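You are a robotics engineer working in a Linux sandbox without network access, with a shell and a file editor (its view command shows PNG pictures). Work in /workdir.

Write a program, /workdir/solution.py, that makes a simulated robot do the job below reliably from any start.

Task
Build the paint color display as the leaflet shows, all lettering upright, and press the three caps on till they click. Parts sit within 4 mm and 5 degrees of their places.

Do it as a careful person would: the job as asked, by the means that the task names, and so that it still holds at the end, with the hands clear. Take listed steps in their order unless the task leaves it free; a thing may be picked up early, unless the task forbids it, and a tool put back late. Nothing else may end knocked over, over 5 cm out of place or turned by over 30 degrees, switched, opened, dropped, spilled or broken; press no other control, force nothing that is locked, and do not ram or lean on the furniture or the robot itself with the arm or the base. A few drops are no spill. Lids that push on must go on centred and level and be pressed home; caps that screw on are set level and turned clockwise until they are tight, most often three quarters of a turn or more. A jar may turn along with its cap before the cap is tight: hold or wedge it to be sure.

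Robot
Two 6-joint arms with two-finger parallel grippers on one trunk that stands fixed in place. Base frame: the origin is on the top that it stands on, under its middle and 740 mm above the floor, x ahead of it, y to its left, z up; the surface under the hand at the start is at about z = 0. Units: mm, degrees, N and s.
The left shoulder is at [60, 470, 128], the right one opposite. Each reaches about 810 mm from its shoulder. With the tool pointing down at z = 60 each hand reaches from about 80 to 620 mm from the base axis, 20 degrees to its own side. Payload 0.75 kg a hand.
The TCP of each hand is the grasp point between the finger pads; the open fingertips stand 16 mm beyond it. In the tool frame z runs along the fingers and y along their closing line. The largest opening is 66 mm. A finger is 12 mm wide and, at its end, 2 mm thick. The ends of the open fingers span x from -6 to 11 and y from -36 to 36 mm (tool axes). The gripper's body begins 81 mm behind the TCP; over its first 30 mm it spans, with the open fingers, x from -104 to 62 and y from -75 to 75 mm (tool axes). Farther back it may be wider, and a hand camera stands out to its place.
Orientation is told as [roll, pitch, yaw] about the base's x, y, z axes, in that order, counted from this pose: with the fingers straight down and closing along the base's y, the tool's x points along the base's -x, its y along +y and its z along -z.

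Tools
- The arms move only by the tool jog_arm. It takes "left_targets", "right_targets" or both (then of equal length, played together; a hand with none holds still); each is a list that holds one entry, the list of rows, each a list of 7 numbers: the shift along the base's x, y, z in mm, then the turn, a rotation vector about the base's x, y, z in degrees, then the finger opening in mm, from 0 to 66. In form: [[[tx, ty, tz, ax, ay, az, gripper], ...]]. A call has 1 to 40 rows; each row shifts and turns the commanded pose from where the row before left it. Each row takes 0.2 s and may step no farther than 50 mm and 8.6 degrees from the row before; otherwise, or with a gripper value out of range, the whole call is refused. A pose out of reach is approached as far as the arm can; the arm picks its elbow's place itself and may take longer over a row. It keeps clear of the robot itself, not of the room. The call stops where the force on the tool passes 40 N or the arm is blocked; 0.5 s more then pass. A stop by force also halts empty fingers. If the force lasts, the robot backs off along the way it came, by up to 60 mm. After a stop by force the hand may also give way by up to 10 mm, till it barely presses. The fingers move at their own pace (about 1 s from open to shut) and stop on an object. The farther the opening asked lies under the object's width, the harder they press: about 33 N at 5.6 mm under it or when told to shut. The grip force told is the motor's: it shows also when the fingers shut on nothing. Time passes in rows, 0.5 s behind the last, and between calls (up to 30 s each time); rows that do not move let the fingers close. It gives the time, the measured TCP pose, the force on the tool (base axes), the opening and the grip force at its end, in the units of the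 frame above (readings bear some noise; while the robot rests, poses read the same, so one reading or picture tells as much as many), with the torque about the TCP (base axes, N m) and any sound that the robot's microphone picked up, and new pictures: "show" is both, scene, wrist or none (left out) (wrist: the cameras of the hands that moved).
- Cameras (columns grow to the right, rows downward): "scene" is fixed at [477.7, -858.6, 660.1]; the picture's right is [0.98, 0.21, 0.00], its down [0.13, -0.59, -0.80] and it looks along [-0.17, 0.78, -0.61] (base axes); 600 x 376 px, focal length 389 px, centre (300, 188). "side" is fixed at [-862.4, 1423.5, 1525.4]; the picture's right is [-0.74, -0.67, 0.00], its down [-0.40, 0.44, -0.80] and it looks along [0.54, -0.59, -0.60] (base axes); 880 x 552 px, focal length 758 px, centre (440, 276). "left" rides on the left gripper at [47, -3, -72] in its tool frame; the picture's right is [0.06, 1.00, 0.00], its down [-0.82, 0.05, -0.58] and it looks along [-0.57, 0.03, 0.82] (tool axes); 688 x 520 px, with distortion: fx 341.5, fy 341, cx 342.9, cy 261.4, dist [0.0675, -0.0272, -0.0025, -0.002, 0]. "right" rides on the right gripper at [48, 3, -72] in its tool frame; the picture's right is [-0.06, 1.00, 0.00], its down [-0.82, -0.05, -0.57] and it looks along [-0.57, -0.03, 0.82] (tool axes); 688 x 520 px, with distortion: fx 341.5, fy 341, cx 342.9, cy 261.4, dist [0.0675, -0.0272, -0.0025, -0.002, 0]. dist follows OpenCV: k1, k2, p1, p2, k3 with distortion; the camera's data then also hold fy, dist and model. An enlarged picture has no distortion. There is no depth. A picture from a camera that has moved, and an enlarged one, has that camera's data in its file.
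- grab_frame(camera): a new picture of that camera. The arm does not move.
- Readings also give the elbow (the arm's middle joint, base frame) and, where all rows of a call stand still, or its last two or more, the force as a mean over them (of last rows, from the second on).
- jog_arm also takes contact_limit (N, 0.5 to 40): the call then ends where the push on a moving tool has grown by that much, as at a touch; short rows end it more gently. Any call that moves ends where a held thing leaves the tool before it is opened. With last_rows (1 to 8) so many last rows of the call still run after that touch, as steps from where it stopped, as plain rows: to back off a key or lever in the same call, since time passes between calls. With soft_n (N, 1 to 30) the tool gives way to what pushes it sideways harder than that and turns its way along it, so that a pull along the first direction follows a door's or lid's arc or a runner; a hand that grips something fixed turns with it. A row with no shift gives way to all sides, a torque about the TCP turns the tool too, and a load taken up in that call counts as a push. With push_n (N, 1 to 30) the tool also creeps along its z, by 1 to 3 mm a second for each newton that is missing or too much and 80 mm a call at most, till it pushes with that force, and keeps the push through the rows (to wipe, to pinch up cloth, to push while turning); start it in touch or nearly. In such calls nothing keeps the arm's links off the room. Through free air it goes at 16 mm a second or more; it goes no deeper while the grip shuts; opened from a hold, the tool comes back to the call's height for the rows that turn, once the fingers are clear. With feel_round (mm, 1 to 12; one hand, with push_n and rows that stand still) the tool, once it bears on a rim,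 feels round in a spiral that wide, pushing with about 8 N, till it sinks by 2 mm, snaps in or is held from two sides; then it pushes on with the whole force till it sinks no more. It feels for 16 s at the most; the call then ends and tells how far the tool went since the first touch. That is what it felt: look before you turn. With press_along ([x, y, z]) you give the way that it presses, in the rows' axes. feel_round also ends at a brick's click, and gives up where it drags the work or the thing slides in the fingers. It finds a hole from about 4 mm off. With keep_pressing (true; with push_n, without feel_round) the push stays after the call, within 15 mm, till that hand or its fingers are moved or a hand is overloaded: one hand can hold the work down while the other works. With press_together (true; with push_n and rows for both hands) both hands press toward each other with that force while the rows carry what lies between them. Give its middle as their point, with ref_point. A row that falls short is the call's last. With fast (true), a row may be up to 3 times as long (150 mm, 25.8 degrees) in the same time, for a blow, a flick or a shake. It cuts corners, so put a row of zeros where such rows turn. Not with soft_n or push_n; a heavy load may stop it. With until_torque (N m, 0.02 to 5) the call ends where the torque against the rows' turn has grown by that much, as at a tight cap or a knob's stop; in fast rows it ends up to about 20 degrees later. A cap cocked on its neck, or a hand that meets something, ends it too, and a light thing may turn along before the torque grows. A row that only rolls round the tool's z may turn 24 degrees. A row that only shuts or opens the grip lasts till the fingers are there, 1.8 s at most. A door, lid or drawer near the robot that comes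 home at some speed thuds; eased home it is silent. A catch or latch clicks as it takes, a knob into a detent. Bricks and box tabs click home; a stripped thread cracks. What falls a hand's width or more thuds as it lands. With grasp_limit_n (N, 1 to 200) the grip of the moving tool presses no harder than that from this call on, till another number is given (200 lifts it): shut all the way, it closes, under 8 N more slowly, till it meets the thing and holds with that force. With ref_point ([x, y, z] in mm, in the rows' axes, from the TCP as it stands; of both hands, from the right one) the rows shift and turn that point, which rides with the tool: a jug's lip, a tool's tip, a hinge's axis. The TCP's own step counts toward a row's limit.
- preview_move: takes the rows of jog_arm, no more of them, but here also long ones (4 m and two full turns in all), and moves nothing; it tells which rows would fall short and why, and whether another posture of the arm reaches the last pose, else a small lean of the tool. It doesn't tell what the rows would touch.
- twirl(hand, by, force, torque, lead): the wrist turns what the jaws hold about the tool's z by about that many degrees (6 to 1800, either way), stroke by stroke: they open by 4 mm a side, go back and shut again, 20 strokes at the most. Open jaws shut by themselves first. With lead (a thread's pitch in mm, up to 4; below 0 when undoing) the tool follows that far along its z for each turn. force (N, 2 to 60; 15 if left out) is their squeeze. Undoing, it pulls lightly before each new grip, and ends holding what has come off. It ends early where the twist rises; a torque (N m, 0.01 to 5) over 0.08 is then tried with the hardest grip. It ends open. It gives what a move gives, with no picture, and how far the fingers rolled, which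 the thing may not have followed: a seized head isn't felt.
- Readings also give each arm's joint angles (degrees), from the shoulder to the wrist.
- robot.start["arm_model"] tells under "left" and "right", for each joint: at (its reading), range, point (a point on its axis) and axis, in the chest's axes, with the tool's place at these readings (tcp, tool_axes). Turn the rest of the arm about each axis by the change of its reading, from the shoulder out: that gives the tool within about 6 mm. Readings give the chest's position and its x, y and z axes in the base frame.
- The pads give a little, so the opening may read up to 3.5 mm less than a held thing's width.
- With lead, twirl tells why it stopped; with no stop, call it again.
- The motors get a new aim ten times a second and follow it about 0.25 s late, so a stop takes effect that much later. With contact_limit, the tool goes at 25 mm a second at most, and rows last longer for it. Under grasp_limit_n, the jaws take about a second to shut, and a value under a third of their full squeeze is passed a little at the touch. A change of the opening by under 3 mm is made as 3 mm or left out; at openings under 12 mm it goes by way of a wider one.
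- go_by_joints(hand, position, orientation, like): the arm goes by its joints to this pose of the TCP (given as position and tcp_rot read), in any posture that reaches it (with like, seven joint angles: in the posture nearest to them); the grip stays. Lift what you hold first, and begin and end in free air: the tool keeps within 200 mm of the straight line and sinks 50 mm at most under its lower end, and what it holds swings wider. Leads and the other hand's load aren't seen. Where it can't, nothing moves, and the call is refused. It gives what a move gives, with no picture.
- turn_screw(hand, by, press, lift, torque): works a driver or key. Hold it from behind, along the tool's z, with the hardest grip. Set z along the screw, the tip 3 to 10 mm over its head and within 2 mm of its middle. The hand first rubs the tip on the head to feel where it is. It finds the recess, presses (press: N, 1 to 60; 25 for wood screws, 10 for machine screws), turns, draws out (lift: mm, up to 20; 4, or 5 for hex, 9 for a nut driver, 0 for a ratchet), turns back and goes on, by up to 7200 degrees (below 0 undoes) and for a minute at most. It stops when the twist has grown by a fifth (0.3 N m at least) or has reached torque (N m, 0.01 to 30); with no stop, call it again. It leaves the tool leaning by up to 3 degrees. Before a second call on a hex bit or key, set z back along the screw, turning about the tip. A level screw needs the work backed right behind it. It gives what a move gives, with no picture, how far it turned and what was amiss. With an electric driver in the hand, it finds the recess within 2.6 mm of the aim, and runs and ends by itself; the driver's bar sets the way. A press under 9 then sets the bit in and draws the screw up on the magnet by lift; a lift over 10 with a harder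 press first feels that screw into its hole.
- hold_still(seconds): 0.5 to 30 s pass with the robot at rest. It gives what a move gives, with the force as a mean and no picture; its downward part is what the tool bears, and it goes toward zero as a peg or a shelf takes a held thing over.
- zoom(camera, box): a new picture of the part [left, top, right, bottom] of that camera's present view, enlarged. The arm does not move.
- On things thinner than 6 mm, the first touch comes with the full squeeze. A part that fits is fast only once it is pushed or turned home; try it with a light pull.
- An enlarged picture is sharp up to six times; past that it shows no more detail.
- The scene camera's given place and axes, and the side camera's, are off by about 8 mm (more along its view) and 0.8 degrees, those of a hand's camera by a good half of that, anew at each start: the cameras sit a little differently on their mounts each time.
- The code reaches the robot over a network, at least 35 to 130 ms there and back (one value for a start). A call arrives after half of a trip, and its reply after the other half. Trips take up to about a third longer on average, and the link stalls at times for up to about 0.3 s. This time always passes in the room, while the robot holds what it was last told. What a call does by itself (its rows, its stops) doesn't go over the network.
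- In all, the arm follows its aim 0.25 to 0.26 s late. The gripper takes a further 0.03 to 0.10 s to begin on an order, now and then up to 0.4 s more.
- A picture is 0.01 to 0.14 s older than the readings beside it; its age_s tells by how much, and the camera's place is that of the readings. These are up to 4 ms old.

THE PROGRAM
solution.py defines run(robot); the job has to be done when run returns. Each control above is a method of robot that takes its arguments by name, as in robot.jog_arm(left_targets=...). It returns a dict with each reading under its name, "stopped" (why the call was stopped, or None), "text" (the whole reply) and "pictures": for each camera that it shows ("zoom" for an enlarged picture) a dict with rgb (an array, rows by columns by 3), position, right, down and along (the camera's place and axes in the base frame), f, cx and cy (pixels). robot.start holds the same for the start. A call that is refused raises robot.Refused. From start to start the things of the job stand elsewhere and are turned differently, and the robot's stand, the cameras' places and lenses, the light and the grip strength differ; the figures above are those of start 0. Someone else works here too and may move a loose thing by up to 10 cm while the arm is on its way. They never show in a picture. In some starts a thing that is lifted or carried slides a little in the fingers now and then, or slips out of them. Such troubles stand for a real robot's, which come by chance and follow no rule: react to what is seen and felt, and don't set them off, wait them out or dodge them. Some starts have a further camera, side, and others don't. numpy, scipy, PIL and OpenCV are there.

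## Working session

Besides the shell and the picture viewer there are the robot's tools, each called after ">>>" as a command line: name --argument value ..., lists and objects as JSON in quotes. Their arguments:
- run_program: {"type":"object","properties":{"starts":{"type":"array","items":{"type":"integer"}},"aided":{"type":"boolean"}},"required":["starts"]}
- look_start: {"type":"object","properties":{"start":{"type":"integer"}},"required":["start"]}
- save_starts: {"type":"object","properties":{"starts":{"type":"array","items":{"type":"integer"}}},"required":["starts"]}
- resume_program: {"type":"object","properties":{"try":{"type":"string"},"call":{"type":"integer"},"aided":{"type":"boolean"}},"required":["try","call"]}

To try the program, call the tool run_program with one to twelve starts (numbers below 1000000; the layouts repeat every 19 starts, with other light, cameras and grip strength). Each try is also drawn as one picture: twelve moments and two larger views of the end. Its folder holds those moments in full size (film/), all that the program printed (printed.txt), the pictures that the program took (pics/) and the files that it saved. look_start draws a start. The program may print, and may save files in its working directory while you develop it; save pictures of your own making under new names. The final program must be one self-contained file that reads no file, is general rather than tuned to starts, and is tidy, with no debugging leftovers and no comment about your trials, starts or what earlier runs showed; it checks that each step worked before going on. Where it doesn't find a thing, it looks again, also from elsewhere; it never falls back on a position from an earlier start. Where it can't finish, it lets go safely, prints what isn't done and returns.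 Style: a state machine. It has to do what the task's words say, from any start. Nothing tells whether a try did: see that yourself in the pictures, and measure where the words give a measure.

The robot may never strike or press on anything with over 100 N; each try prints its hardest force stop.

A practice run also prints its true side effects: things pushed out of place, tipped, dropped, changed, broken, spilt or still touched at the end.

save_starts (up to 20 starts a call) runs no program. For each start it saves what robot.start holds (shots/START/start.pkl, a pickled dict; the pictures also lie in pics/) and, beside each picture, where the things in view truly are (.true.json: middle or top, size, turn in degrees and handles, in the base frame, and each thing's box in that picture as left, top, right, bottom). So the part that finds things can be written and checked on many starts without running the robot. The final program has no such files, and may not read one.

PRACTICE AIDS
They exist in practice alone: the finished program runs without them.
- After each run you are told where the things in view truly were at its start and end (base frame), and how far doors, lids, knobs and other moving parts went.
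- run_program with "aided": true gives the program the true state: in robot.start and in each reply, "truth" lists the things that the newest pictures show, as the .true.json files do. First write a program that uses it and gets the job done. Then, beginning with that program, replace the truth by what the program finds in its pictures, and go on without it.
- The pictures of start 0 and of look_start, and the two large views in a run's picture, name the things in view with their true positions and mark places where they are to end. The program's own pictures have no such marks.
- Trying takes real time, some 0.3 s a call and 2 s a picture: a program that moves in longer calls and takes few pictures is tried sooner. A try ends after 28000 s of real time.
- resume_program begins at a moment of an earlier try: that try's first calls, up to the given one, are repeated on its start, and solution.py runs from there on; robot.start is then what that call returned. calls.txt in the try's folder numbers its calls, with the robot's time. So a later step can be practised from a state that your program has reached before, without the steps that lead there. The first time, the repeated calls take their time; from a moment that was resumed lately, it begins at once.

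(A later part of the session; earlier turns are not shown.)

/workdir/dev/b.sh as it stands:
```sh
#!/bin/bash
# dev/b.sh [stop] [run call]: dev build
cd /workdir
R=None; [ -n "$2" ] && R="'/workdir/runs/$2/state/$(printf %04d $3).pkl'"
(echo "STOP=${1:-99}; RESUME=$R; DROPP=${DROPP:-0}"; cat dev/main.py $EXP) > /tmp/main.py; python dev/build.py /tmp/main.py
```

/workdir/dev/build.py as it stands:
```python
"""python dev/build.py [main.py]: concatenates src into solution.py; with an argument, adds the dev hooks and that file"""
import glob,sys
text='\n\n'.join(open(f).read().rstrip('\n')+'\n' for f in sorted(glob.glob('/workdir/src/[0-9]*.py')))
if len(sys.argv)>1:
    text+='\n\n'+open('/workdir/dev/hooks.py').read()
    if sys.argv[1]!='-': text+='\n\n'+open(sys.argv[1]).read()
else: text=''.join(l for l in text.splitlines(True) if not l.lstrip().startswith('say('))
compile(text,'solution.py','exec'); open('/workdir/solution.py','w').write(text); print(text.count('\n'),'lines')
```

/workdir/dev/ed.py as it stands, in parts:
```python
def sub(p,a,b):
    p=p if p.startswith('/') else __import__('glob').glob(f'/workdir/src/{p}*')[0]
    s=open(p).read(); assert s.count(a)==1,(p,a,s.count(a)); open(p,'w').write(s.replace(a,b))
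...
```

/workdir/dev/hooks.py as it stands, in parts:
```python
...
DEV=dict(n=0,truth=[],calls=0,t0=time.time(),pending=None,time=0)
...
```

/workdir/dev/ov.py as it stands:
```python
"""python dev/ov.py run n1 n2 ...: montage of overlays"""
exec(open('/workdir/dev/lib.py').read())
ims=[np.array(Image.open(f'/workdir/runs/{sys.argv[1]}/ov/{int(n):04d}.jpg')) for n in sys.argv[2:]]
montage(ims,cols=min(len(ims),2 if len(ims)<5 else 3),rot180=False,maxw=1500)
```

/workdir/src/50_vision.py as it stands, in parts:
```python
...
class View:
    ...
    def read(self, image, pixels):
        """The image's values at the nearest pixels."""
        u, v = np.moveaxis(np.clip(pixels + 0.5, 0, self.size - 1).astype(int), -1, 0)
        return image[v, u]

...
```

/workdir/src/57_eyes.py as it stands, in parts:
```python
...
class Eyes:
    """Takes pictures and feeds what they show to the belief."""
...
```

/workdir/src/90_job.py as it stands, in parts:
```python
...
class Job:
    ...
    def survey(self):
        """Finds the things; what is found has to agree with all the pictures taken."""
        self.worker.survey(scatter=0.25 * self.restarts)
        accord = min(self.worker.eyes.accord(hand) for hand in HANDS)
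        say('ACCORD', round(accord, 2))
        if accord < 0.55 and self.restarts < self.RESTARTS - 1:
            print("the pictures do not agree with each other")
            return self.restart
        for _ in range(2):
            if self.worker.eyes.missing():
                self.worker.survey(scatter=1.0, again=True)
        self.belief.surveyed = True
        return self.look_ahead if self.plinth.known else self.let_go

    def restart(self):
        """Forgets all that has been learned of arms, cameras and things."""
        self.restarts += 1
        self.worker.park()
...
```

```bash
cd /workdir; cat dev/ed.py | head -20; python - <<'E'
exec(open('dev/ed.py').read())
sub('90','''        self.belief.surveyed = True
        return self.look_ahead if self.plinth.known else self.let_go
''','''        self.belief.surveyed = True
        if not self.plinth.known:
            print("the plinth is not found")
            return self.restart if self.restarts < self.RESTARTS else self.let_go
        return self.look_ahead
''')
E
cat dev/hooks.py; sed -n 1,70p src/60_motion.py; bash dev/b.sh
```

```text
def sub(p,a,b):
    p=p if p.startswith('/') else __import__('glob').glob(f'/workdir/src/{p}*')[0]
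    s=open(p).read(); assert s.count(a)==1,(p,a,s.count(a)); open(p,'w').write(s.replace(a,b))
def cut(p,a,b,new):
    p=__import__('glob').glob(f'/workdir/src/{p}*')[0]; s=open(p).read(); i=s.index(a); j=s.index(b,i) if b else len(s); open(p,'w').write(s[:i]+new+s[j:])
# ======== development hooks (never in the final program)
import pickle,time,os,json,sys
np.set_printoptions(precision=2,suppress=True,linewidth=200)
KEEP=True
DEV=dict(n=0,truth=[],calls=0,t0=time.time(),pending=None,time=0)
def say(*a): print(f"[{DEV['calls']} {DEV['time']:.0f}s]",*a,flush=True)
class Wrap:
    def __init__(s,r): s._r=r; s.start=r.start; s.Refused=r.Refused; DEV['truth']=r.start.get('truth') or []
    def __getattr__(s,n):
        f=getattr(s._r,n)
        def g(**k):
            DEV['calls']+=1; r=f(**k); DEV['time']=r.get('time_s',DEV['time'])
            if r.get('truth'): DEV['truth']=r['truth']
            for key in r:
                if 'sound' in key or 'heard' in key: say('SOUND',key,r[key])
            if r.get('stopped'): say('STOPPED',r['stopped'])
            return r
        return g
def flush_overlay():
    p=DEV['pending']
    if not p: return
    if p.get('raw') and KEEP:
        os.makedirs('raw',exist_ok=True); v=p['view']; pickle.dump((v.camera,v.f,v.centre,cv2.imencode('.jpg',v.rgb,[1,97])[1],p['raw']),open(f"raw/{p['n']:04d}.pkl",'wb'))
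    DEV['pending']=None; im=np.clip(p['view'].rgb*1.25,0,255).astype(np.uint8); txt=[]
    for name,px,m,ok,t in p['fits']:
        for u,k in zip(px,m): cv2.circle(im,tuple(np.round(u).astype(int)),1,((0,255,0) if ok else (0,200,255)) if k>.4 else (255,0,0),-1)
        txt.append(t)
    if p['view'].camera in HANDS: im=np.ascontiguousarray(im[::-1,::-1])
    cv2.putText(im,f"{p['n']} {p['view'].camera}",(4,16),0,.6,(255,0,255),2)
    os.makedirs('ov',exist_ok=True); cv2.imwrite(f"ov/{p['n']:04d}.jpg",im[...,::-1],[1,88])
    say(f"  pic{p['n']} {p['view'].camera} f{p['view'].f:.0f}",' '.join(txt))
_scan0=Eyes._scan
def _scan(self,view):
    flush_overlay(); DEV['pending']=dict(view=view,n=DEV['calls'],fits=[]); return _scan0(self,view)
Eyes._scan=_scan
def note_fit(f,ok):
    p=DEV['pending']
    if p and f.view is p['view'] and hasattr(f,'match') and len(f.match)==len(f.pixels):
        d=untwist(inv(f.expected)@f.pose)
        if p['view'].f>400: p.setdefault('raw',[]).append((f.thing.name,f.thing.kind,f.pose,f.support,ok,(f.screens.centre,f.screens.axes,f.screens.half)))
        p['fits'].append((f.thing.name,f.pixels,f.match,ok,f"{'' if ok else '!'}{f.thing.name}:{f.support:.2f}/{f.surprise:.1f}"+(f"/{np.linalg.norm(d[:3]):.1f}mm" if f.thing.kind!='fingers' else '')))
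_acc0=Fit.accept
def _acc(f): note_fit(f,True); _acc0(f)
Fit.accept=_acc
_run0=Fit.run
def _run(f,start=None):
    DEV.setdefault('last',f); return _run0(f,start)
Fit.run=_run
_track0=Eyes.track
def _track(self,scan,thing,*a,**k):
    DEV.pop('last',None); r=_track0(self,scan,thing,*a,**k)
    if r is False: note_fit(DEV['last'],False)
    return r
Eyes.track=_track
def dump_belief(b,name):
    d=dict(P=b.P,error=b.error,joints=b.joints,opening=b.opening,mount=b.mount,
        frames={k:{n:f.local for n,f in getattr(b,k).items()} for k in('base','camera','fingers')},
        things=[(t.name,t.kind,t.known,t.parent if t.parent is None or t.parent in HANDS else b.things.index(t.parent),t.local) for t in b.things])
    pickle.dump(d,open(name,'wb'))
def save_job(job):
    """pickles the job's whole state for a resume at this call"""
    sk=job.worker; os.makedirs('state',exist_ok=True); sh={id(v):k for k,v in SHAPES.items()}
    class P(pickle.Pickler):
        def persistent_id(s,o):
            if o is job.robot: return 'robot'
            if id(o) in sh: return 'shape:'+sh[id(o)]
            if o is sk.eyes.frames: return 'frames'
            if o is sk.arms.reading: return 'reading'
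            if isinstance(o,type) and o.__name__ in CLASSES: return 'class:'+o.__name__
    def flat(o): return o
    d=dict(job=job,frames={c:dict(f=v.f,centre=v.centre,size=v.size,valid=np.packbits(v.valid)) for c,v in sk.eyes.frames.items()})
    P(open(f"state/{DEV['calls']:04d}.pkl",'wb')).dump(d)
CLASSES={'Job','Worker','Belief','Frame','Arms','Eyes','Seat','Plan','Hold','Grip','Boxes','Fitting'}
def load_job(path,robot):
    frames={}
    class U(pickle.Unpickler):
        def persistent_load(s,k):
            return robot if k=='robot' else frames if k=='frames' else robot.start if k=='reading' else SHAPES[k[6:]] if k.startswith('shape') else globals()[k[6:]]
    d=U(open(path,'rb')).load()
    for c,v in d['frames'].items():
        w=View.__new__(View); w.camera,w.f,w.centre,w.size=c,v['f'],v['centre'],v['size']; w.valid=np.unpackbits(v['valid'])[:w.size.prod()].reshape(w.size[::-1])>0; frames[c]=w
    return d['job']
MOVES=[]
_play0=Arms._play
def _play(self,hand,aims,**o):
    e=dict(call=DEV['calls']+1,hand=hand,aim0=self.aim[hand].copy(),aims=np.array(aims),q0=self.belief.joints[hand].copy(),way=self.way[hand].copy(),opt=o,anch=self.anchored[hand],why=sys._getframe(1).f_code.co_name+'<'+sys._getframe(2).f_code.co_name,trim=self.trim[hand].copy(),grip=self.grip[hand])
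    try: _play0(self,hand,aims,**o)
    finally:
        e.update(q1=self.belief.joints[hand].copy(),force=self.reading.get(hand+'_force'),torque=self.reading.get(hand+'_wrist_torque'),raw=self.reading.get(hand+'_joint angles'),width=self.belief.opening[hand])
        with open('moves.pkl','ab') as f: pickle.dump(e,f)
Arms._play=_play
# ---------------------------------------------------------------------------- moving the arms

class Arms:
    """Moves the arms along paths of joint readings.

    Friction holds each joint short of its aim, so the aim leads by an amount that depends on
    the way the joint turns.  The amounts are trimmed as the arm is seen to move, for long moves
    and for fine ones apart.
    """

    def __init__(self, robot, belief):
        self.robot, self.belief = robot, belief
        self.reading = robot.start
        self.aim = dict(belief.joints)
        self.anchored = dict.fromkeys(HANDS, False)
        self.way = {hand: np.zeros(6, int) for hand in HANDS}
        self.trim = {hand: np.zeros((2, 6)) for hand in HANDS}
        self.fine = {hand: np.array([[0, -0.17, -0.35, 0, 0, 0], [0, 0.05, -0.15, 0, 0, 0]]) * DEG for hand in HANDS}
        self.grip = dict.fromkeys(HANDS, OPEN)
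        self.heard = ""

    def note(self, reply):
        self.reading = reply
        self.heard += str(reply.get("heard") or "")
        for hand in HANDS:
            self.belief.take_joints(hand, read_joints(reply, hand))
            self.belief.opening[hand] = reply[hand + "_gripper_width"]

    @staticmethod
    def _leads(q):
        """How far the aim has to lie beyond each joint for it to turn down (row 0) or up (row 1)."""
        reach = UPPER_ARM * np.sin(q[1] + BEND) + FOREARM * np.sin(q[1] + q[2])
        return np.array([[-0.13, -0.0056 * (reach - 70), -0.55, -0.13, -0.16, -0.2],
                         [0.15, -0.002 * (reach - 300), -0.03, 0.18, 0.14, 0.2]]) * DEG

    def _lead(self, hand, q, way):
        return (self._leads(q) + self.trim[hand])[way, np.arange(6)]

    def _play(self, hand, aims, **options):
        """Sends aims as rows; raises a Setback if the robot does not go through with them."""
        rows, T = [], forward(hand, self.aim[hand])
        for aim in aims:
            before, T = T, forward(hand, aim)
            step, spin = T[:3, 3] - before[:3, 3], unrot(T[:3, :3] @ before[:3, :3].T) / DEG
            parts = int(max(np.linalg.norm(step) / 49, np.linalg.norm(spin) / 8.5)) + 1
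            rows += [[*(step / parts).tolist(), *(spin / parts).tolist(), float(self.grip[hand])]] * parts
        for first in range(0, len(rows), 40):
            self.note(self.robot.jog_arm(**{hand + "_targets": [rows[first:first + 40]]}, **options))
            trouble = self.reading["stopped"] or next((key for key in self.reading if "out of reach" in key), None)
            if trouble:
                self.aim[hand], self.anchored[hand] = self.belief.joints[hand], False
                raise Setback(f"the {hand} arm stopped: {trouble}")
        self.aim[hand] = aims[-1]

    def anchor(self, hand):
        """Makes the robot's commanded pose known, by giving it outright.  For free air."""
        if self.anchored[hand]:
            return
        aim = self.belief.joints[hand] + self._lead(hand, self.belief.joints[hand], np.ones(6, int)) / 2
        T = forward(hand, aim)
        R = T[:3, :3] @ DOWN
        angles = np.degrees([np.arctan2(R[2, 1], R[2, 2]), -np.arcsin(R[2, 0]), np.arctan2(R[1, 0], R[0, 0])])
        try:
            self.note(self.robot.go_by_joints(hand=hand, position=T[:3, 3].tolist(), orientation=angles.tolist(),
                                               like=list(self.reading[hand + "_joint angles"])))
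        except self.robot.Refused:
            return
        self.aim[hand], self.anchored[hand] = aim, True

    def _aims(self, hand, path, here):
2867 lines
```

```bash
cd /workdir; cat > /tmp/exp_restart.py <<'E'
_START=int(os.getcwd().split('start')[1].split('_')[0]) if 'start' in os.getcwd() else 0
_accord0=Eyes.accord
def _accord(self,camera):
    r=_accord0(self,camera)
    if _START==551003 and not DEV.get('forced'): DEV['forced']=1; return 0.0
    return r
Eyes.accord=_accord
E
EXP=/tmp/exp_restart.py bash dev/b.sh; python -c "print(551003%19, 532014%19, 494012%19)"
```

```text
2874 lines
3 14 12
```

>>> run_program --starts '[532014,494012,551003]' --aided true

```text
start 532014: the program ran to its end; ended at 1576 s after 819 calls; force stops 0; side effects: none; picture: runs/052_start532014/film.png
truly, at the start (base frame, mm): display plinth middle [355.0, 70.0, 17.0], turned -90.0 degrees; title sign middle [268.0, -219.0, 16.0], turned -173.0 degrees; top rail middle [145.0, 51.0, 6.0], turned -68.0 degrees; grooved post middle [466.0, -177.0, 93.0], turned -79.0 degrees; grooved post middle [478.0, -242.0, 93.0], turned -79.0 degrees; grooved post middle [490.0, -307.0, 93.0], turned -79.0 degrees; red sample slat middle [334.0, 316.0, 22.0], turned -90.0 degrees; orange sample slat middle [540.0, 509.0, 16.0], turned 165.0 degrees; yellow sample slat middle [474.0, 370.0, 16.0], turned 75.0 degrees; white sample slat middle [225.0, 430.0, 16.0], turned -92.0 degrees; black sample slat middle [470.0, 118.0, 16.0], turned 40.0 degrees; blue sample slat middle [476.0, 244.0, 16.0], turned -99.0 degrees; green sample slat middle [546.0, 365.0, 16.0], turned 108.0 degrees; pink sample slat middle [183.0, 301.0, 16.0], turned 86.0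 degrees; china post cap middle [447.0, -44.0, 12.0], turned 118.0 degrees; china post cap middle [220.0, -363.0, 12.0], turned 40.0 degrees
truly, at the end (base frame, mm): display plinth middle [356.0, 71.0, 17.0], turned -90.0 degrees; title sign middle [325.0, 72.0, 38.0], turned -90.0 degrees; top rail middle [370.0, 71.0, 170.0], turned 90.0 degrees; grooved post middle [371.0, -28.0, 99.0], turned -90.0 degrees; grooved post middle [370.0, 72.0, 99.0], turned -90.0 degrees; grooved post middle [370.0, 172.0, 99.0], turned -90.0 degrees; red sample slat middle [370.0, 122.0, 50.0], turned -89.0 degrees; orange sample slat middle [370.0, 122.0, 82.0], turned 90.0 degrees; yellow sample slat middle [370.0, 122.0, 114.0], turned -90.0 degrees; white sample slat middle [370.0, 123.0, 146.0], turned 90.0 degrees; black sample slat middle [371.0, 22.0, 50.0], turned 90.0 degrees; blue sample slat middle [371.0, 22.0, 82.0], turned -89.0 degrees; green sample slat middle [371.0, 23.0, 114.0], turned 90.0 degrees; pink sample slat middle [371.0, 23.0, 146.0], turned -90.0 degrees; china post cap middle [371.0, -28.0, 188.0], turned 61.0 degrees; china post cap middle [370.0, 72.0, 188.0], turned -150.0 degrees

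start 494012: the program ran to its end; ended at 2010 s after 979 calls; force stops 0; side effects: none; picture: runs/052_start494012/film.png
truly, at the start (base frame, mm): display plinth middle [413.0, -84.0, 17.0], turned 88.0 degrees; title sign middle [277.0, -97.0, 28.0], turned 162.0 degrees; top rail middle [268.0, -132.0, 6.0], turned 90.0 degrees; grooved post middle [320.0, -309.0, 93.0], turned -90.0 degrees; grooved post middle [320.0, -375.0, 93.0], turned -90.0 degrees; grooved post middle [320.0, -441.0, 93.0], turned -90.0 degrees; red sample slat middle [240.0, 190.0, 16.0], turned 72.0 degrees; orange sample slat middle [135.0, 304.0, 16.0], turned 175.0 degrees; yellow sample slat middle [452.0, 91.0, 5.0], turned 13.0 degrees; white sample slat middle [292.0, 274.0, 22.0], turned -90.0 degrees; black sample slat middle [139.0, 159.0, 16.0], turned 96.0 degrees; blue sample slat middle [489.0, 363.0, 16.0], turned -30.0 degrees; green sample slat middle [253.0, 55.0, 16.0], turned 137.0 degrees; pink sample slat middle [552.0, 231.0, 16.0], turned 76.0 degrees; china post cap middle [129.0, -13.0, 12.0], turned -100.0 degrees; china post cap middle [518.0, -428.0, 12.0], turned -20.0 degrees
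truly, at the end (base frame, mm): display plinth middle [413.0, -84.0, 17.0], turned 88.0 degrees; title sign middle [445.0, -84.0, 38.0], turned -92.0 degrees; top rail middle [399.0, -83.0, 170.0], turned 88.0 degrees; grooved post middle [395.0, -183.0, 99.0], turned 88.0 degrees; grooved post middle [399.0, -83.0, 99.0], turned 88.0 degrees; grooved post middle [402.0, 17.0, 99.0], turned -92.0 degrees; red sample slat middle [397.0, -132.0, 50.0], turned 88.0 degrees; orange sample slat middle [396.0, -133.0, 82.0], turned 88.0 degrees; yellow sample slat middle [397.0, -133.0, 114.0], turned 88.0 degrees; white sample slat middle [397.0, -132.0, 146.0], turned -92.0 degrees; black sample slat middle [400.0, -33.0, 50.0], turned 88.0 degrees; blue sample slat middle [401.0, -33.0, 82.0], turned -92.0 degrees; green sample slat middle [400.0, -33.0, 114.0], turned 88.0 degrees; pink sample slat middle [400.0, -32.0, 146.0], turned 88.0 degrees; china post cap middle [399.0, -83.0, 188.0], turned 66.0 degrees; china post cap middle [402.0, 17.0, 188.0], turned 102.0 degrees

start 551003: the program ran to its end; ended at 1791 s after 922 calls; force stops 0; side effects: none; picture: runs/052_start551003/film.png
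truly, at the start (base frame, mm): display plinth middle [364.0, -18.0, 17.0], turned -89.0 degrees; title sign middle [525.0, -322.0, 16.0], turned 101.0 degrees; top rail middle [243.0, 65.0, 6.0], turned 93.0 degrees; grooved post middle [443.0, -218.0, 93.0], turned -84.0 degrees; grooved post middle [451.0, -284.0, 93.0], turned -84.0 degrees; grooved post middle [458.0, -349.0, 93.0], turned -84.0 degrees; red sample slat middle [234.0, 395.0, 16.0], turned -106.0 degrees; orange sample slat middle [123.0, 176.0, 16.0], turned -37.0 degrees; yellow sample slat middle [458.0, 211.0, 16.0], turned -130.0 degrees; white sample slat middle [172.0, 247.0, 16.0], turned 10.0 degrees; black sample slat middle [520.0, 400.0, 16.0], turned 167.0 degrees; blue sample slat middle [139.0, -1.0, 16.0], turned 140.0 degrees; green sample slat middle [634.0, 269.0, 16.0], turned 7.0 degrees; pink sample slat middle [424.0, 149.0, 16.0], turned 173.0 degrees; china post cap middle [257.0, -190.0, 12.0], turned 131.0 degrees; china post cap middle [287.0, -359.0, 12.0], turned 10.0 degrees
truly, at the end (base frame, mm): display plinth middle [364.0, -18.0, 17.0], turned -89.0 degrees; title sign middle [332.0, -19.0, 38.0], turned 92.0 degrees; top rail middle [378.0, -17.0, 170.0], turned 92.0 degrees; grooved post middle [378.0, -17.0, 99.0], turned -89.0 degrees; grooved post middle [381.0, -117.0, 99.0], turned -88.0 degrees; grooved post middle [376.0, 82.0, 99.0], turned -88.0 degrees; red sample slat middle [377.0, 32.0, 50.0], turned -89.0 degrees; orange sample slat middle [377.0, 32.0, 82.0], turned -88.0 degrees; yellow sample slat middle [377.0, 32.0, 114.0], turned 92.0 degrees; white sample slat middle [377.0, 32.0, 146.0], turned 91.0 degrees; black sample slat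 middle [380.0, -68.0, 50.0], turned -88.0 degrees; blue sample slat middle [380.0, -67.0, 82.0], turned 92.0 degrees; green sample slat middle [380.0, -67.0, 114.0], turned 92.0 degrees; pink sample slat middle [380.0, -68.0, 146.0], turned 92.0 degrees; china post cap middle [378.0, -17.0, 188.0], turned -174.0 degrees; china post cap middle [381.0, -117.0, 188.0], turned 175.0 degrees
```

```bash
cd /workdir; ls runs | tail -8; for r in runs/052_*; do echo == $r; grep -v '^ *$' $r/printed.txt | grep -E 'REFOUND|ACCORD|Trace|Error|STOPPED|FOUND|STATE (recover|restart|search|press|shove)|^[a-z]' | cut -c1-160; done
```

```text
049_start494012
049_start513013
049_start532014
050_start494012
050_start532014
052_start494012
052_start532014
052_start551003
== runs/052_start494012
[86 118s] ACCORD 0.8
[86 118s] FOUND [] {'plinth': 177, 'holder': 151} ['sign', 'white', 'black']
the white is not seen over its place
[573 1168s] STATE recover 9 white cpu 125
the white is not seen over its place
[600 1220s] STATE recover 9 white cpu 132
the white is not seen over its place
[629 1274s] STATE recover 9 white cpu 139
the display is built
== runs/052_start532014
[86 112s] ACCORD 0.73
[86 112s] FOUND [] {'plinth': 162, 'holder': 173} ['white']
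the display is built
== runs/052_start551003
[69 93s] ACCORD 0.0
the pictures do not agree with each other
[69 93s] STATE restart 0 post cpu 20
[134 178s] ACCORD 0.76
[134 178s] FOUND [] {'plinth': 121, 'holder': 295} ['white', 'red']
the red has slid in the fingers
[282 458s] STATE recover 3 red cpu 71
the orange has slid in the fingers
[428 799s] STATE recover 5 orange cpu 108
the display is built
```

```bash
cd /workdir; grep -v '^ *$' runs/052_start494012/printed.txt | awk -F'[][ ]' '$2>=520 && $2<=690' | cut -c1-210 | head -120
```

```text
[522 1058s]   pic519 left f858 !white:0.66/2.0/0.4mm
[523 1058s]   pic522 left f342 left:0.96/0.1 !plinth:0.43/1.0/1.4mm tray:0.84/0.8/0.8mm post:0.65/0.6/0.2mm sign:0.48/0.3/0.1mm black:0.55/0.3/0.1mm white:0.76/0.6/2.0mm !plinth:0.41/1.2/0.2mm rail:0.61/0.9/0.2
[529 1071s]   pic523 left f636 white:0.90/0.5/1.3mm
[529 1071s] STATE set_down 9 white white 1.5 Lx0p1 table Rx0p0 cpu 117
[536 1088s] STATE pick 9 white white 0.0 Rx0p0 seat  cpu 118
[543 1106s]   pic542 right f342 right:0.95/0.1 plinth:0.83/0.4/0.6mm tray:0.78/2.5/1.4mm leaflet:0.66/0.1/0.1mm sign:0.67/1.2/0.6mm white:0.68/0.3/0.8mm pink:0.74/1.3/0.3mm rail:0.61/2.1/0.4mm white:0.68/0.1/0.
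[548 1118s]   pic543 right f642 white:0.59/0.4/0.2mm
[548 1118s] STATE hover 9 white white 0.0 Rx-1p0 seat  cpu 119
[555 1137s]   pic551 scene f2946 plinth:0.94/0.5/0.1mm post:0.94/0.4/0.1mm post:0.57/0.8/0.1mm white:0.86/1.5/1.6mm
[555 1137s] among 12 None
[556 1137s]   pic555 left f709 post:0.67/0.7/0.5mm post:0.67/0.8/0.2mm !white:0.21/2.2/3.4mm
[560 1150s]   pic556 left f342 left:0.81/0.3 leaflet:0.64/0.2/0.1mm post:0.57/0.5/0.1mm post:0.57/0.9/0.1mm post:0.61/0.5/0.1mm
[560 1150s] among 0 None
[561 1150s]   pic560 left f639 plinth:0.66/1.0/1.9mm post:0.64/0.7/0.5mm post:0.68/0.4/0.1mm !white:0.23/1.3/2.1mm
[562 1150s]   pic561 left f342 left:0.93/0.1 plinth:0.55/0.4/0.0mm leaflet:0.91/0.1/0.1mm post:0.63/0.4/0.0mm post:0.63/0.3/0.0mm sign:0.82/1.3/0.2mm !red:0.24/0.5/0.1mm !black:0.32/0.6/0.1mm orange:0.78/0.4/0.
[565 1155s]   pic562 left f808 
[565 1155s] among 0 None
[566 1155s]   pic565 left f634 plinth:0.67/0.4/0.1mm post:0.62/0.9/0.1mm post:0.66/0.5/0.1mm !white:0.22/1.4/2.0mm
[567 1155s]   pic566 left f342 left:0.93/0.1 plinth:0.56/0.4/0.0mm leaflet:0.90/0.1/0.0mm post:0.58/0.4/0.0mm post:0.66/0.1/0.0mm sign:0.88/1.0/0.1mm !red:0.20/0.5/0.1mm !black:0.33/0.6/0.1mm orange:0.89/0.2/0.
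[571 1168s]   pic567 left f804 
[571 1168s] among 12 None
[572 1168s]   pic571 left f757 post:0.69/0.6/0.7mm post:0.69/0.4/0.2mm !white:0.21/2.2/3.5mm
[573 1168s]   pic572 left f342 left:0.91/0.2 leaflet:0.67/0.2/0.1mm post:0.61/0.8/0.1mm post:0.67/0.8/0.1mm post:0.66/0.4/0.0mm orange:0.75/0.7/0.2mm !blue:0.19/0.5/0.1mm yellow:0.48/0.6/0.1mm green:0.70/1.5/0.
[573 1168s] SIGHTS [True, False, False, False, False]
[573 1168s] 
[573 1168s]   pic573 left f2121 cap:0.68/0.1/4.9mm
[573 1168s] STATE recover 9 white cpu 125
[575 1168s]   pic574 scene f1340 plinth:0.69/0.2/0.3mm post:0.89/0.1/0.1mm post:0.73/0.1/0.2mm post:0.78/0.3/0.1mm
[576 1168s]   pic575 side f3578 plinth:0.70/3.9/0.8mm !post:0.46/1.1/0.2mm post:0.62/1.4/0.3mm post:0.61/1.5/0.3mm
[576 1168s]   pic576 left f413 post:0.71/0.8/0.1mm post:0.61/2.7/0.3mm post:0.58/2.1/0.2mm
[576 1168s] STATE hover 9 white white 0.0 Rx-2p3 seat  cpu 126
[584 1190s]   pic581 scene f2946 plinth:0.54/0.7/0.1mm post:0.91/1.4/0.1mm post:0.55/1.1/0.1mm white:0.72/0.6/0.6mm
[584 1190s] among 12 None
[585 1190s]   pic584 left f695 post:0.70/0.5/0.4mm post:0.69/0.9/0.2mm !white:0.22/2.2/4.2mm
[589 1204s]   pic585 left f342 left:0.83/0.2 leaflet:0.72/0.1/0.0mm post:0.57/0.5/0.0mm post:0.64/0.5/0.1mm post:0.50/0.3/0.0mm
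[589 1204s] among 0 None
[590 1204s]   pic589 left f641 plinth:0.66/0.9/1.5mm post:0.66/0.9/0.2mm post:0.68/0.3/0.0mm !white:0.28/1.7/2.6mm
[591 1204s]   pic590 left f342 left:0.93/0.1 plinth:0.56/0.5/0.0mm leaflet:0.91/0.1/0.0mm post:0.61/0.4/0.0mm post:0.65/0.1/0.0mm sign:0.81/0.4/0.0mm !red:0.20/0.5/0.1mm !black:0.32/0.6/0.1mm orange:0.70/0.2/0.
[594 1208s]   pic591 left f815 
[594 1208s] among 0 None
[595 1208s]   pic594 left f639 plinth:0.66/0.3/0.0mm post:0.64/0.8/0.1mm post:0.68/0.3/0.0mm !white:0.25/1.6/2.6mm
[596 1208s]   pic595 left f342 left:0.94/0.1 plinth:0.56/0.3/0.0mm leaflet:0.90/0.1/0.0mm post:0.62/0.6/0.0mm post:0.67/0.1/0.0mm sign:0.85/0.7/0.1mm !red:0.17/0.4/0.1mm !black:0.32/0.6/0.1mm orange:0.69/0.1/0.
[599 1220s]   pic596 left f808 
[599 1220s] among 11 None
[600 1220s]   pic599 left f736 post:0.69/0.6/0.6mm post:0.71/0.4/0.2mm !white:0.27/1.6/2.6mm
[600 1220s] SIGHTS [True, False, False, False, False]
[600 1220s] 
[600 1220s]   pic600 left f342 left:0.88/0.2 leaflet:0.64/0.2/0.1mm post:0.64/0.7/0.1mm post:0.67/0.7/0.0mm post:0.63/1.0/0.1mm !red:0.06/0.2/0.1mm orange:0.64/0.5/0.1mm !blue:0.23/0.7/0.2mm yellow:0.48/0.4/0.0
[600 1220s] STATE recover 9 white cpu 132
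[602 1220s]   pic601 scene f1340 plinth:0.69/0.2/0.3mm post:0.93/0.1/0.1mm post:0.73/0.2/0.3mm post:0.79/0.3/0.1mm
[603 1220s]   pic602 side f3578 plinth:0.72/2.1/0.4mm post:0.51/0.7/0.1mm post:0.60/0.8/0.1mm post:0.65/0.4/0.0mm
[604 1220s]   pic603 left f410 post:0.71/1.0/0.1mm post:0.69/0.9/0.0mm post:0.65/0.6/0.0mm
[604 1220s]   pic604 right f348 plinth:0.70/1.3/1.9mm !post:0.16/0.2/0.0mm !post:0.39/0.5/0.2mm
[604 1220s] STATE hover 9 white white 0.0 Rx-2p3 seat  cpu 132
[612 1242s]   pic609 scene f2946 plinth:0.63/0.6/0.1mm post:0.96/1.2/0.1mm post:0.55/1.0/0.0mm white:0.71/0.8/0.3mm
[612 1242s] among 13 None
[613 1242s]   pic612 left f712 post:0.69/0.5/0.4mm post:0.72/0.8/0.2mm !white:0.22/1.8/3.5mm
[617 1256s]   pic613 left f342 left:0.85/0.2 leaflet:0.74/0.2/0.1mm post:0.60/0.5/0.0mm post:0.64/0.5/0.1mm post:0.57/0.4/0.0mm
[617 1256s] among 0 None
[618 1256s]   pic617 left f649 plinth:0.70/0.8/1.3mm post:0.66/0.5/0.2mm post:0.67/0.3/0.1mm !white:0.23/1.9/3.6mm
[619 1256s]   pic618 left f342 left:0.93/0.1 plinth:0.57/0.4/0.0mm leaflet:0.92/0.1/0.0mm post:0.65/0.4/0.0mm post:0.65/0.2/0.0mm sign:0.89/0.6/0.1mm !red:0.19/0.5/0.1mm !black:0.27/0.6/0.1mm orange:0.59/0.1/0.
[622 1260s]   pic619 left f804 
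[622 1260s] among 0 None
[623 1260s]   pic622 left f639 plinth:0.69/0.7/0.2mm post:0.66/0.5/0.1mm post:0.68/0.5/0.1mm !white:0.24/1.9/3.5mm
[624 1260s]   pic623 left f342 left:0.94/0.1 plinth:0.56/0.4/0.0mm leaflet:0.92/0.1/0.0mm post:0.64/0.3/0.0mm post:0.67/0.1/0.0mm sign:0.89/0.3/0.0mm !red:0.21/0.5/0.1mm !black:0.31/0.6/0.1mm orange:0.55/0.1/0.
[628 1274s]   pic624 left f801 
[628 1274s] among 11 None
[629 1274s]   pic628 left f768 post:0.71/0.6/0.7mm post:0.71/0.4/0.0mm !white:0.23/1.9/3.5mm
[629 1274s] SIGHTS [True, False, False, False, False]
[629 1274s] 
[629 1274s]   pic629 left f342 left:0.90/0.1 leaflet:0.66/0.2/0.1mm post:0.61/0.7/0.1mm post:0.69/0.7/0.1mm post:0.66/1.2/0.2mm !red:0.07/0.1/0.0mm orange:0.65/0.3/0.0mm !blue:0.18/0.6/0.1mm yellow:0.51/0.4/0.0
[629 1274s] STATE recover 9 white cpu 139
[631 1274s]   pic630 scene f1340 plinth:0.69/0.2/0.3mm post:0.94/0.2/0.1mm post:0.74/0.2/0.2mm post:0.79/0.3/0.1mm
[632 1274s]   pic631 side f3578 plinth:0.71/1.7/0.3mm post:0.51/0.7/0.1mm post:0.62/0.9/0.1mm post:0.68/0.4/0.0mm
[633 1274s]   pic632 left f413 post:0.71/0.7/0.1mm post:0.73/0.6/0.0mm post:0.66/0.5/0.0mm
[633 1274s]   pic633 right f348 plinth:0.63/1.4/0.7mm !post:0.03/0.1/0.0mm !post:0.38/0.4/0.1mm
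[633 1274s] STATE set_down 9 white white? white 0.0 Rx-2p4 table Rx0p0 cpu 141
[643 1302s] STATE pick 9 white white 0.0 Rx0p0 seat  cpu 142
[648 1314s]   pic647 right f342 right:0.98/0.1 sign:0.78/0.6/0.7mm white:0.59/1.1/2.3mm cap:0.50/1.2/0.8mm rail:0.66/1.0/0.5mm white:0.61/0.5/0.1mm
[655 1328s]   pic648 right f646 white:0.84/0.6/0.7mm
[655 1328s] STATE hover 9 white white 0.0 Rx2p0 seat  cpu 143
[662 1348s]   pic659 scene f2946 plinth:0.72/0.6/0.1mm post:0.98/1.2/0.1mm post:0.55/0.8/0.0mm white:0.83/1.1/1.4mm
[662 1348s] among 13 None
[663 1348s]   pic662 left f707 post:0.69/0.5/0.4mm post:0.67/0.7/0.1mm !white:0.42/2.1/3.6mm
[666 1358s]   pic663 left f342 left:0.84/0.2 leaflet:0.71/0.3/0.1mm post:0.57/0.6/0.1mm post:0.60/0.6/0.1mm post:0.60/0.5/0.1mm
[666 1358s] among 3 None
[667 1358s]   pic666 left f672 plinth:0.66/0.6/0.1mm post:0.69/0.6/0.1mm post:0.64/0.8/0.3mm !white:0.45/1.6/2.6mm
[670 1368s]   pic667 left f342 left:0.90/0.2 plinth:0.51/0.9/0.2mm tray:0.71/3.3/1.1mm holder:0.54/0.5/0.1mm leaflet:0.67/0.1/0.0mm post:0.69/0.3/0.0mm post:0.59/0.1/0.0mm post:0.61/0.7/0.1mm !sign:0.41/0.2/0.0
[670 1368s] among 16 None
[671 1368s]   pic670 left f705 post:0.67/0.5/0.4mm post:0.67/1.0/0.5mm !white:0.45/2.3/3.7mm
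[674 1374s]   pic671 left f342 left:0.85/0.2 leaflet:0.75/0.2/0.0mm post:0.54/0.4/0.0mm post:0.59/0.5/0.0mm post:0.57/0.4/0.1mm
[674 1374s] SIGHTS [True, False, False, False, True]
[674 1374s] in hand [-0.82 -0.07  2.11] [-0.35  0.39 -0.2 ]
[674 1374s]   pic674 left f562 post:0.73/0.7/0.9mm post:0.64/0.9/0.2mm white:0.51/2.2/2.9mm
[680 1382s] aligned 0.29 h 7.6 sd [0.31 0.41 0.29]
[682 1383s]   pic679 left f629 post:0.68/0.8/0.2mm post:0.56/0.6/0.1mm white:0.56/0.6/0.2mm
[682 1383s] among 0 None
[682 1383s] seen: depth 6.1 [-0.06  0.41 -5.84  0.09  0.4  -6.33]
[682 1383s]   pic682 left f653 post:0.71/0.9/0.2mm post:0.68/0.5/0.1mm !white:0.45/1.0/0.3mm
[683 1387s] down: height 0.6 release 0.0
[686 1392s] STATE check 9 white cpu 148
[687 1392s] among 8 (np.float64(0.59), array([0., 0., 0., 0., 0., 0.]))
[687 1392s] CHECK [-0.   -0.09  0.57 -0.15 -0.04  0.08]
[687 1392s]   pic687 left f608 plinth:0.86/0.7/0.3mm post:0.76/1.4/0.3mm post:0.60/0.8/0.4mm white:0.59/0.4/0.6mm
[687 1392s] TRUTH plinth [413.0, -84.0, 17.0] 88.0 grooved[-100,15,82]y0t0 grooved[1,14,82]y0t0 grooved[101,15,82]y0t0 red[-49,14,33]y0t0 orange[-50,14,65]y0t0 yellow[-51,14,97]y0t0 white[-49,14,129]y0t0 black[
[687 1392s] STATE pick 10 pink pink 0.9 Lx-10p36 seat  cpu 150
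```

```bash
cd /workdir; python dev/ov.py 052_start494012 551 555 560 565 662 674
```

```text
(no output)
```

View /tmp/m.png

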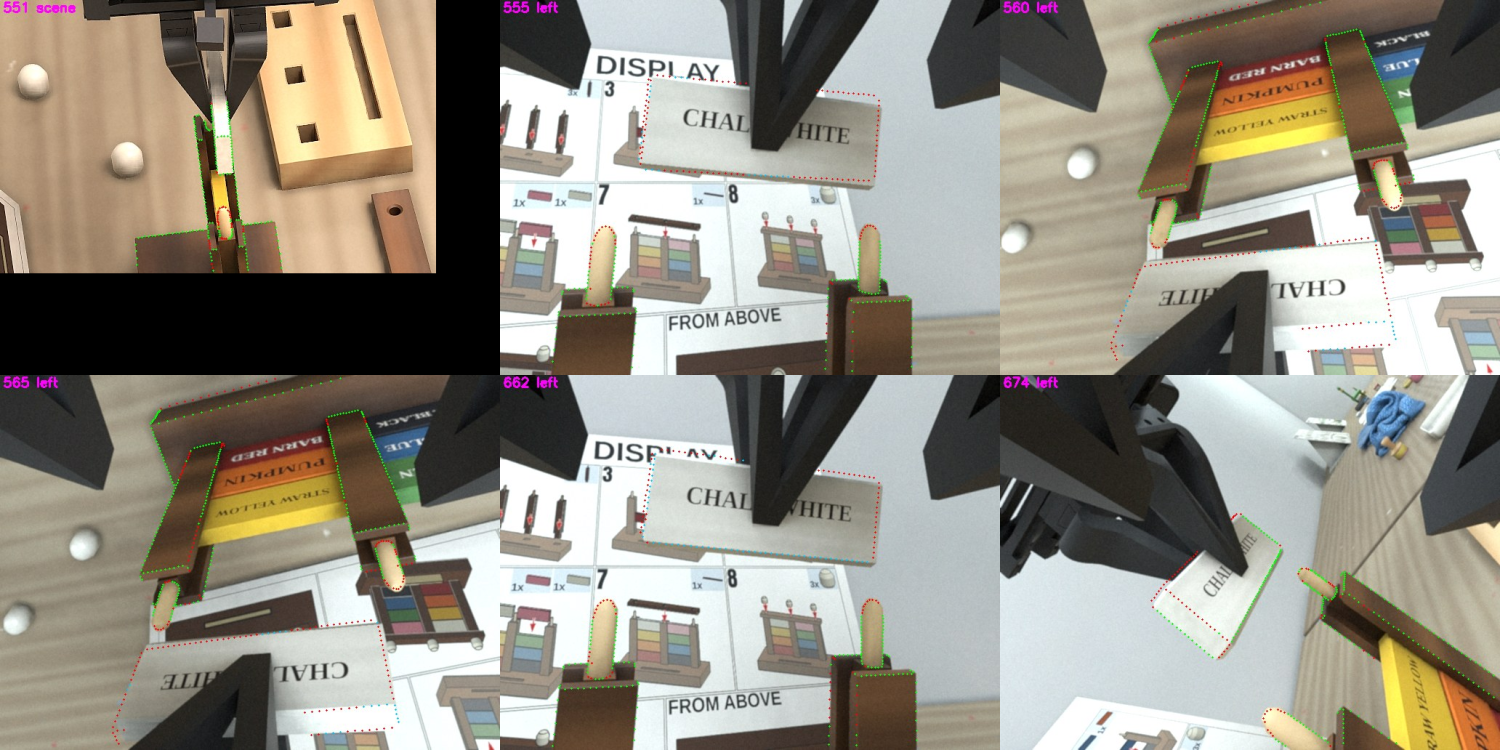

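```bash
cd /workdir; cat src/50_vision.py; cat dev/off.py dev/raw.py
```

```text
# ---------------------------------------------------------------------------- fitting edges

class View:
    """A picture, freed of distortion."""

    def __init__(self, camera, picture):
        self.camera, self.f = camera, picture["f"]
        self.centre = np.array([picture["cx"], picture["cy"]])
        self.rgb = np.ascontiguousarray(picture["rgb"])
        self.size = np.array(self.rgb.shape[1::-1])
        self.valid = np.ones(self.rgb.shape[:2], np.uint8)
        if picture.get("dist") is not None:
            K = np.array([[self.f, 0, self.centre[0]], [0, self.f, self.centre[1]], [0, 0, 1]])
            lens = K.copy()
            lens[1, 1] = picture.get("fy", self.f)
            dist = np.asarray(picture["dist"], float)
            self.rgb, self.valid = (cv2.undistort(image, lens, dist, None, K) for image in (self.rgb, self.valid))
        self.valid = cv2.erode(self.valid, np.ones((7, 7)), borderValue=0) > 0
        self.tones = cv2.GaussianBlur(np.sqrt(self.rgb.astype(np.float32) + 8), (0, 0), 0.7)
        red, green, blue = cv2.split(np.log(cv2.GaussianBlur(self.rgb.astype(np.float32), (0, 0), 1.0) + 4))
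        self.tints = cv2.merge([red - green, blue - green, (red + green + blue) / 3])

    def pixels(self, points):
        """Where points, given in the camera's frame, lie in the picture."""
        return points[..., :2] / np.maximum(points[..., 2:], 1.0) * self.f + self.centre

    def rays(self, pixels):
        flat = (np.asarray(pixels, float) - self.centre) / self.f
        return np.concatenate([flat, np.ones(flat.shape[:-1] + (1,))], -1)

    def read(self, image, pixels):
        """The image's values at the nearest pixels."""
        u, v = np.moveaxis(np.clip(pixels + 0.5, 0, self.size - 1).astype(int), -1, 0)
        return image[v, u]

    def steps(self, pixels, normals, reach, count):
        """The strongest steps of colour along each normal: their offsets and strengths."""
        across, along = np.arange(-reach - 2, reach + 3), np.arange(-2, 3) * 1.2
        grid = (pixels[:, None, None] + across[:, None, None] * normals[:, None, None]
                + along[:, None] * (normals[:, None, None, ::-1] * [1, -1]))
        grid = grid.reshape(len(pixels), -1, 2).astype(np.float32)
        profile = cv2.remap(self.tones, grid, None, cv2.INTER_LINEAR, borderMode=cv2.BORDER_REPLICATE)
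        profile = profile.reshape(len(pixels), len(across), len(along), 3).mean(2)
        slope = np.linalg.norm(profile[:, 2:] - profile[:, :-2], axis=2)
        before, here, after = slope[:, :-2], slope[:, 1:-1], slope[:, 2:]
        peaks = np.where((here >= before) & (here > after), here, 0)
        exact = np.clip((before - after) / np.minimum(2 * (before - 2 * here + after), -1e-6), -0.5, 0.5)
        best = np.argsort(-peaks, 1)[:, :count]
        return best - reach + np.take_along_axis(exact, best, 1), np.take_along_axis(peaks, best, 1)


class Fit:
    """Fits a thing's edges to a view.  Poses are those of the thing in the camera's frame."""

    def __init__(self, scan, thing, slack=0.0):
        belief, view, self.slack = scan.belief, scan.view, slack
        self.belief, self.view, self.thing, self.mask = belief, view, thing, scan.mask(thing)
        self.camera = belief.camera[view.camera]
        self.expected = belief.relative(thing, self.camera)[0]
        self.prior = belief.doubt(thing, self.camera) + slack
        self.screens = belief.screens(view.camera, thing).at(inv(belief.where(self.camera))).grown(0.5)
        self.pose, self.information, self.support, self.count = self.expected, None, 0.0, 0
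        self.filled = self.shown = 1.0

    def _sample(self):
        """Lays points on the visible edges, with their normals in the picture and the Jacobian."""
        view, T, shape = self.view, self.pose, self.thing.shape
        scale = view.f / max(np.linalg.norm(T[:3, 3]), 80.0)
        eye = inv(T)[:3, 3]
        rows = shape.outline(eye, max(5 / scale, 2.0))
        points = apply(T, rows[:, :3])
        pixels = view.pixels(points)
        keep = (points[:, 2] > 25) & view.read(view.valid, pixels)
        if keep.any():
            keep[keep] = ~(self.screens.hide(np.zeros(3), points[keep], 2.5)
                           | shape.boxes.grown(-0.9).hide(eye, rows[keep, :3]) & bool(shape.edges))
        tangents = view.pixels(points + 0.1 * rows[:, 3:6] @ T[:3, :3].T) - pixels
        keep &= np.linalg.norm(tangents, axis=1) > 0.025 * scale
        rows, points, self.pixels = rows[keep], points[keep], pixels[keep]
        self.normals = unit(tangents[keep])[:, ::-1] * [1, -1]
        slope = np.c_[self.normals, -(self.normals * points[:, :2]).sum(1) / points[:, 2]]
        slope = (slope * view.f / points[:, 2:]) @ T[:3, :3]
        self.J = np.c_[slope, np.cross(rows[:, :3], slope)]
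        self.outward = np.sign((slope * rows[:, 6:9]).sum(1))
        self.edge = rows[:, 9].astype(int)
        self.bias = np.hypot(0.25, rows[:, 10] * view.f / points[:, 2])
        self.count = len(rows)
        return self.count >= 10

    def _likeness(self, offsets):
        """How well the colours on both sides of each step suit the edge, from 0 to 1."""
        sides = offsets[..., None] + [-4, -2, 2, 4]
        own = self.view.read(self.mask, self.pixels[:, None, None] + sides[..., None] * self.normals[:, None, None])
        before, after, outward = own[..., :2].mean(2), own[..., 2:].mean(2), self.outward[:, None]
        return np.where(outward, np.maximum(outward * (before - after), 0), np.minimum(before, after))

    def _search(self, covariance, starts, rng):
        """Moves the pose to where most edge points meet a step, trying from many starts."""
        extent = np.sqrt(((self.J @ covariance) * self.J).sum(1))
        reach = int(np.clip(3 * np.percentile(extent, 92) + 3, 4, 90))
        offsets, strength = self.view.steps(self.pixels, self.normals, reach, 3 if reach < 12 else 6)
        clear = np.clip((strength - 0.12) / 0.5, 0, 1) ** 0.7 * (0.8 + 0.2 * np.minimum(strength / 3, 1))
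        worth = clear * (0.35 + 0.65 * self._likeness(offsets))
        x = rng.multivariate_normal(np.zeros(6), covariance, starts, method="cholesky") * 1.2
        x[0] = 0
        stiffness, pull = np.linalg.inv(self.prior), untwist(inv(self.pose) @ self.expected)
        share = np.bincount(self.edge)[self.edge]
        outer = (self.J[:, :, None] * self.J[:, None]).reshape(-1, 36)
        for width in np.geomspace(max(reach / 6, 1.2), 0.7, 7):
            miss = offsets[None] - (x @ self.J.T)[..., None]
            match = worth / (1 + miss ** 2 / (width ** 2 + 2 * self.bias[:, None] ** 2)) ** 2
            choice = match.argmax(2)[..., None]
            match, miss = (np.take_along_axis(a, choice, 2)[..., 0] for a in (match, miss))
            weight = match / (0.3 * width ** 2 + 0.5 * share * self.bias ** 2)
            information = (weight @ outer).reshape(-1, 6, 6)
            force = (weight * miss) @ self.J + (pull - x) @ stiffness
            x += np.linalg.solve(information + stiffness, force[..., None])[..., 0]
        score = (match / np.sqrt(share)).sum(1) - 0.25 * (((x - pull) @ stiffness) * (x - pull)).sum(1)
        best = score.argmax()
        self.pose, self.information = self.pose @ twist(x[best]), information[best]
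        self.match = (clear / (1 + (offsets - (self.J @ x[best])[:, None]) ** 2
                               / (0.8 + 2 * self.bias[:, None] ** 2)) ** 2).max(1)
        self.support = self.match.mean()

    def vagueness(self):
        """By how many pixels the thing's edges may be off; None if they are out of sight."""
        return np.median(np.sqrt(((self.J @ self.prior) * self.J).sum(1))) if self._sample() else None

    def run(self, start=None):
        """Searches round the expected pose, or near a given one; returns the edges' support."""
        rng, covariance = np.random.default_rng(0), self.prior
        if start is not None:
            sight = np.r_[unit(inv(start)[:3, 3]), 0, 0, 0]
            near = spread(1.5 + 0.04 * self.thing.shape.size, 3.0) + np.outer(sight, sight) * 15 ** 2
            gain = near @ np.linalg.inv(near + self.prior)
            self.pose, covariance = start @ twist(gain @ untwist(inv(start) @ self.expected)), near - gain @ near
        for starts, narrowing in ((120, 1.0), (30, 0.1), (10, 0.01), (1, 1e-4)):
            if not self._sample():
                self.support = 0.0
                break
            self._search((covariance + covariance.T) * narrowing / 2 + spread(1e-3, 1e-3), starts, rng)
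        return self.support

    @property
    def surprise(self):
        """How far the fit lies from the expected pose, in standard deviations."""
        x = untwist(inv(self.expected) @ self.pose)
        return np.sqrt(x @ np.linalg.solve(self.prior, x))

    @property
    def posterior(self):
        return np.linalg.inv(self.information + np.linalg.inv(self.prior))

    @property
    def merit(self):
        return self.support * self.filled ** 2 * np.sqrt(self.count) - 0.1 * self.surprise ** 2

    def accept(self):
        self.belief.loosen(self.thing, self.slack)
        self.belief.correct(self.thing, self.camera, self.pose, self.information)
"""offline access to a saved job state: job=state('025_start31',159)"""
exec(open('/workdir/dev/lib.py').read())
import os
def say(*a): print(*a)
_h=open('/workdir/dev/hooks.py').read(); exec(_h[_h.index('CLASSES='):])
_m=open('/workdir/dev/main.py').read(); exec(_m[:_m.index('def truth_line')])
class Fake:
    start={}
    class Refused(Exception): pass
def state(run,n=None):
    Frame.tumbled=False
    fs=sorted(glob.glob(f'/workdir/runs/{run}/state/*.pkl')); fs=[f for f in fs if n is None or int(f[-8:-4])<=n]
    print('state',fs[-1][-8:]); job=load_job(fs[-1],Fake)
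    for a,b in zip(job.seats,leaflet_steps()): a.__dict__.update({k:v for k,v in b.__dict__.items() if k not in('thing','posts')})
    return job
def nearest(b,hand,q=None,opening=None):
    q=b.joints[hand] if q is None else q; opening=b.opening[hand] if opening is None else opening
    up,fo,to=b.true_links(hand,q)[:3]; parts=dict(upper=UPPER_BOX.at(up),fore=FORE_BOX.at(fo),palm=PALM.at(to),fingers=finger_boxes(opening).at(to))
    for t in b.things:
        if t.parent==hand: parts['load']=t.shape.boxes.at(to@t.local)
    obs={t.name+str(k):t.shape.boxes.at(b.where(t)) for k,t in enumerate(b.things) if t.known and t.parent!=hand}; obs.update(mast=MAST,feet=ARM_FEET,room=TABLE,wall=wall(b),other=b.arm_boxes(OTHER[hand]).grown(4))
    r=[(round(p.gap(o),1),pn,on) for pn,p in parts.items() for on,o in obs.items()]+[(round(p.gap(parts['upper']),1),pn,'upper') for pn,p in parts.items() if pn in('palm','fingers','load')]
    return [(float(a),x,y) for a,x,y in sorted(r)[:3]]
"""offline fits on saved enlarged pictures"""
exec(open('/workdir/dev/lib.py').read())
def load(path):
    cam,f,c,jpg,fits=pickle.load(open(path,'rb'))
    v=View(cam,dict(f=f,cx=c[0],cy=c[1],rgb=cv2.imdecode(jpg,1))); return v,fits
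def fit_at(v,kind,T,screens,prior,mask=None):
    f=Fit.__new__(Fit); f.view=v; f.thing=Frame(kind,None,T,None,kind); f.mask=np.ones(v.rgb.shape[:2],bool) if mask is None else mask
    f.expected=f.pose=T; f.prior=prior; f.screens=Boxes(*screens); f.support=0; f.count=0; f.filled=f.shown=1; f.run(); return f
def crop(v,T,r=22,size=200):
    u=v.pixels(T[:3,3]); k=r*v.f/T[2,3]; M=np.array([[size/2/k,0,size/2-u[0]*size/2/k],[0,size/2/k,size/2-u[1]*size/2/k]])
    return cv2.warpAffine(bright(v,1.1),M,(size,size))
```

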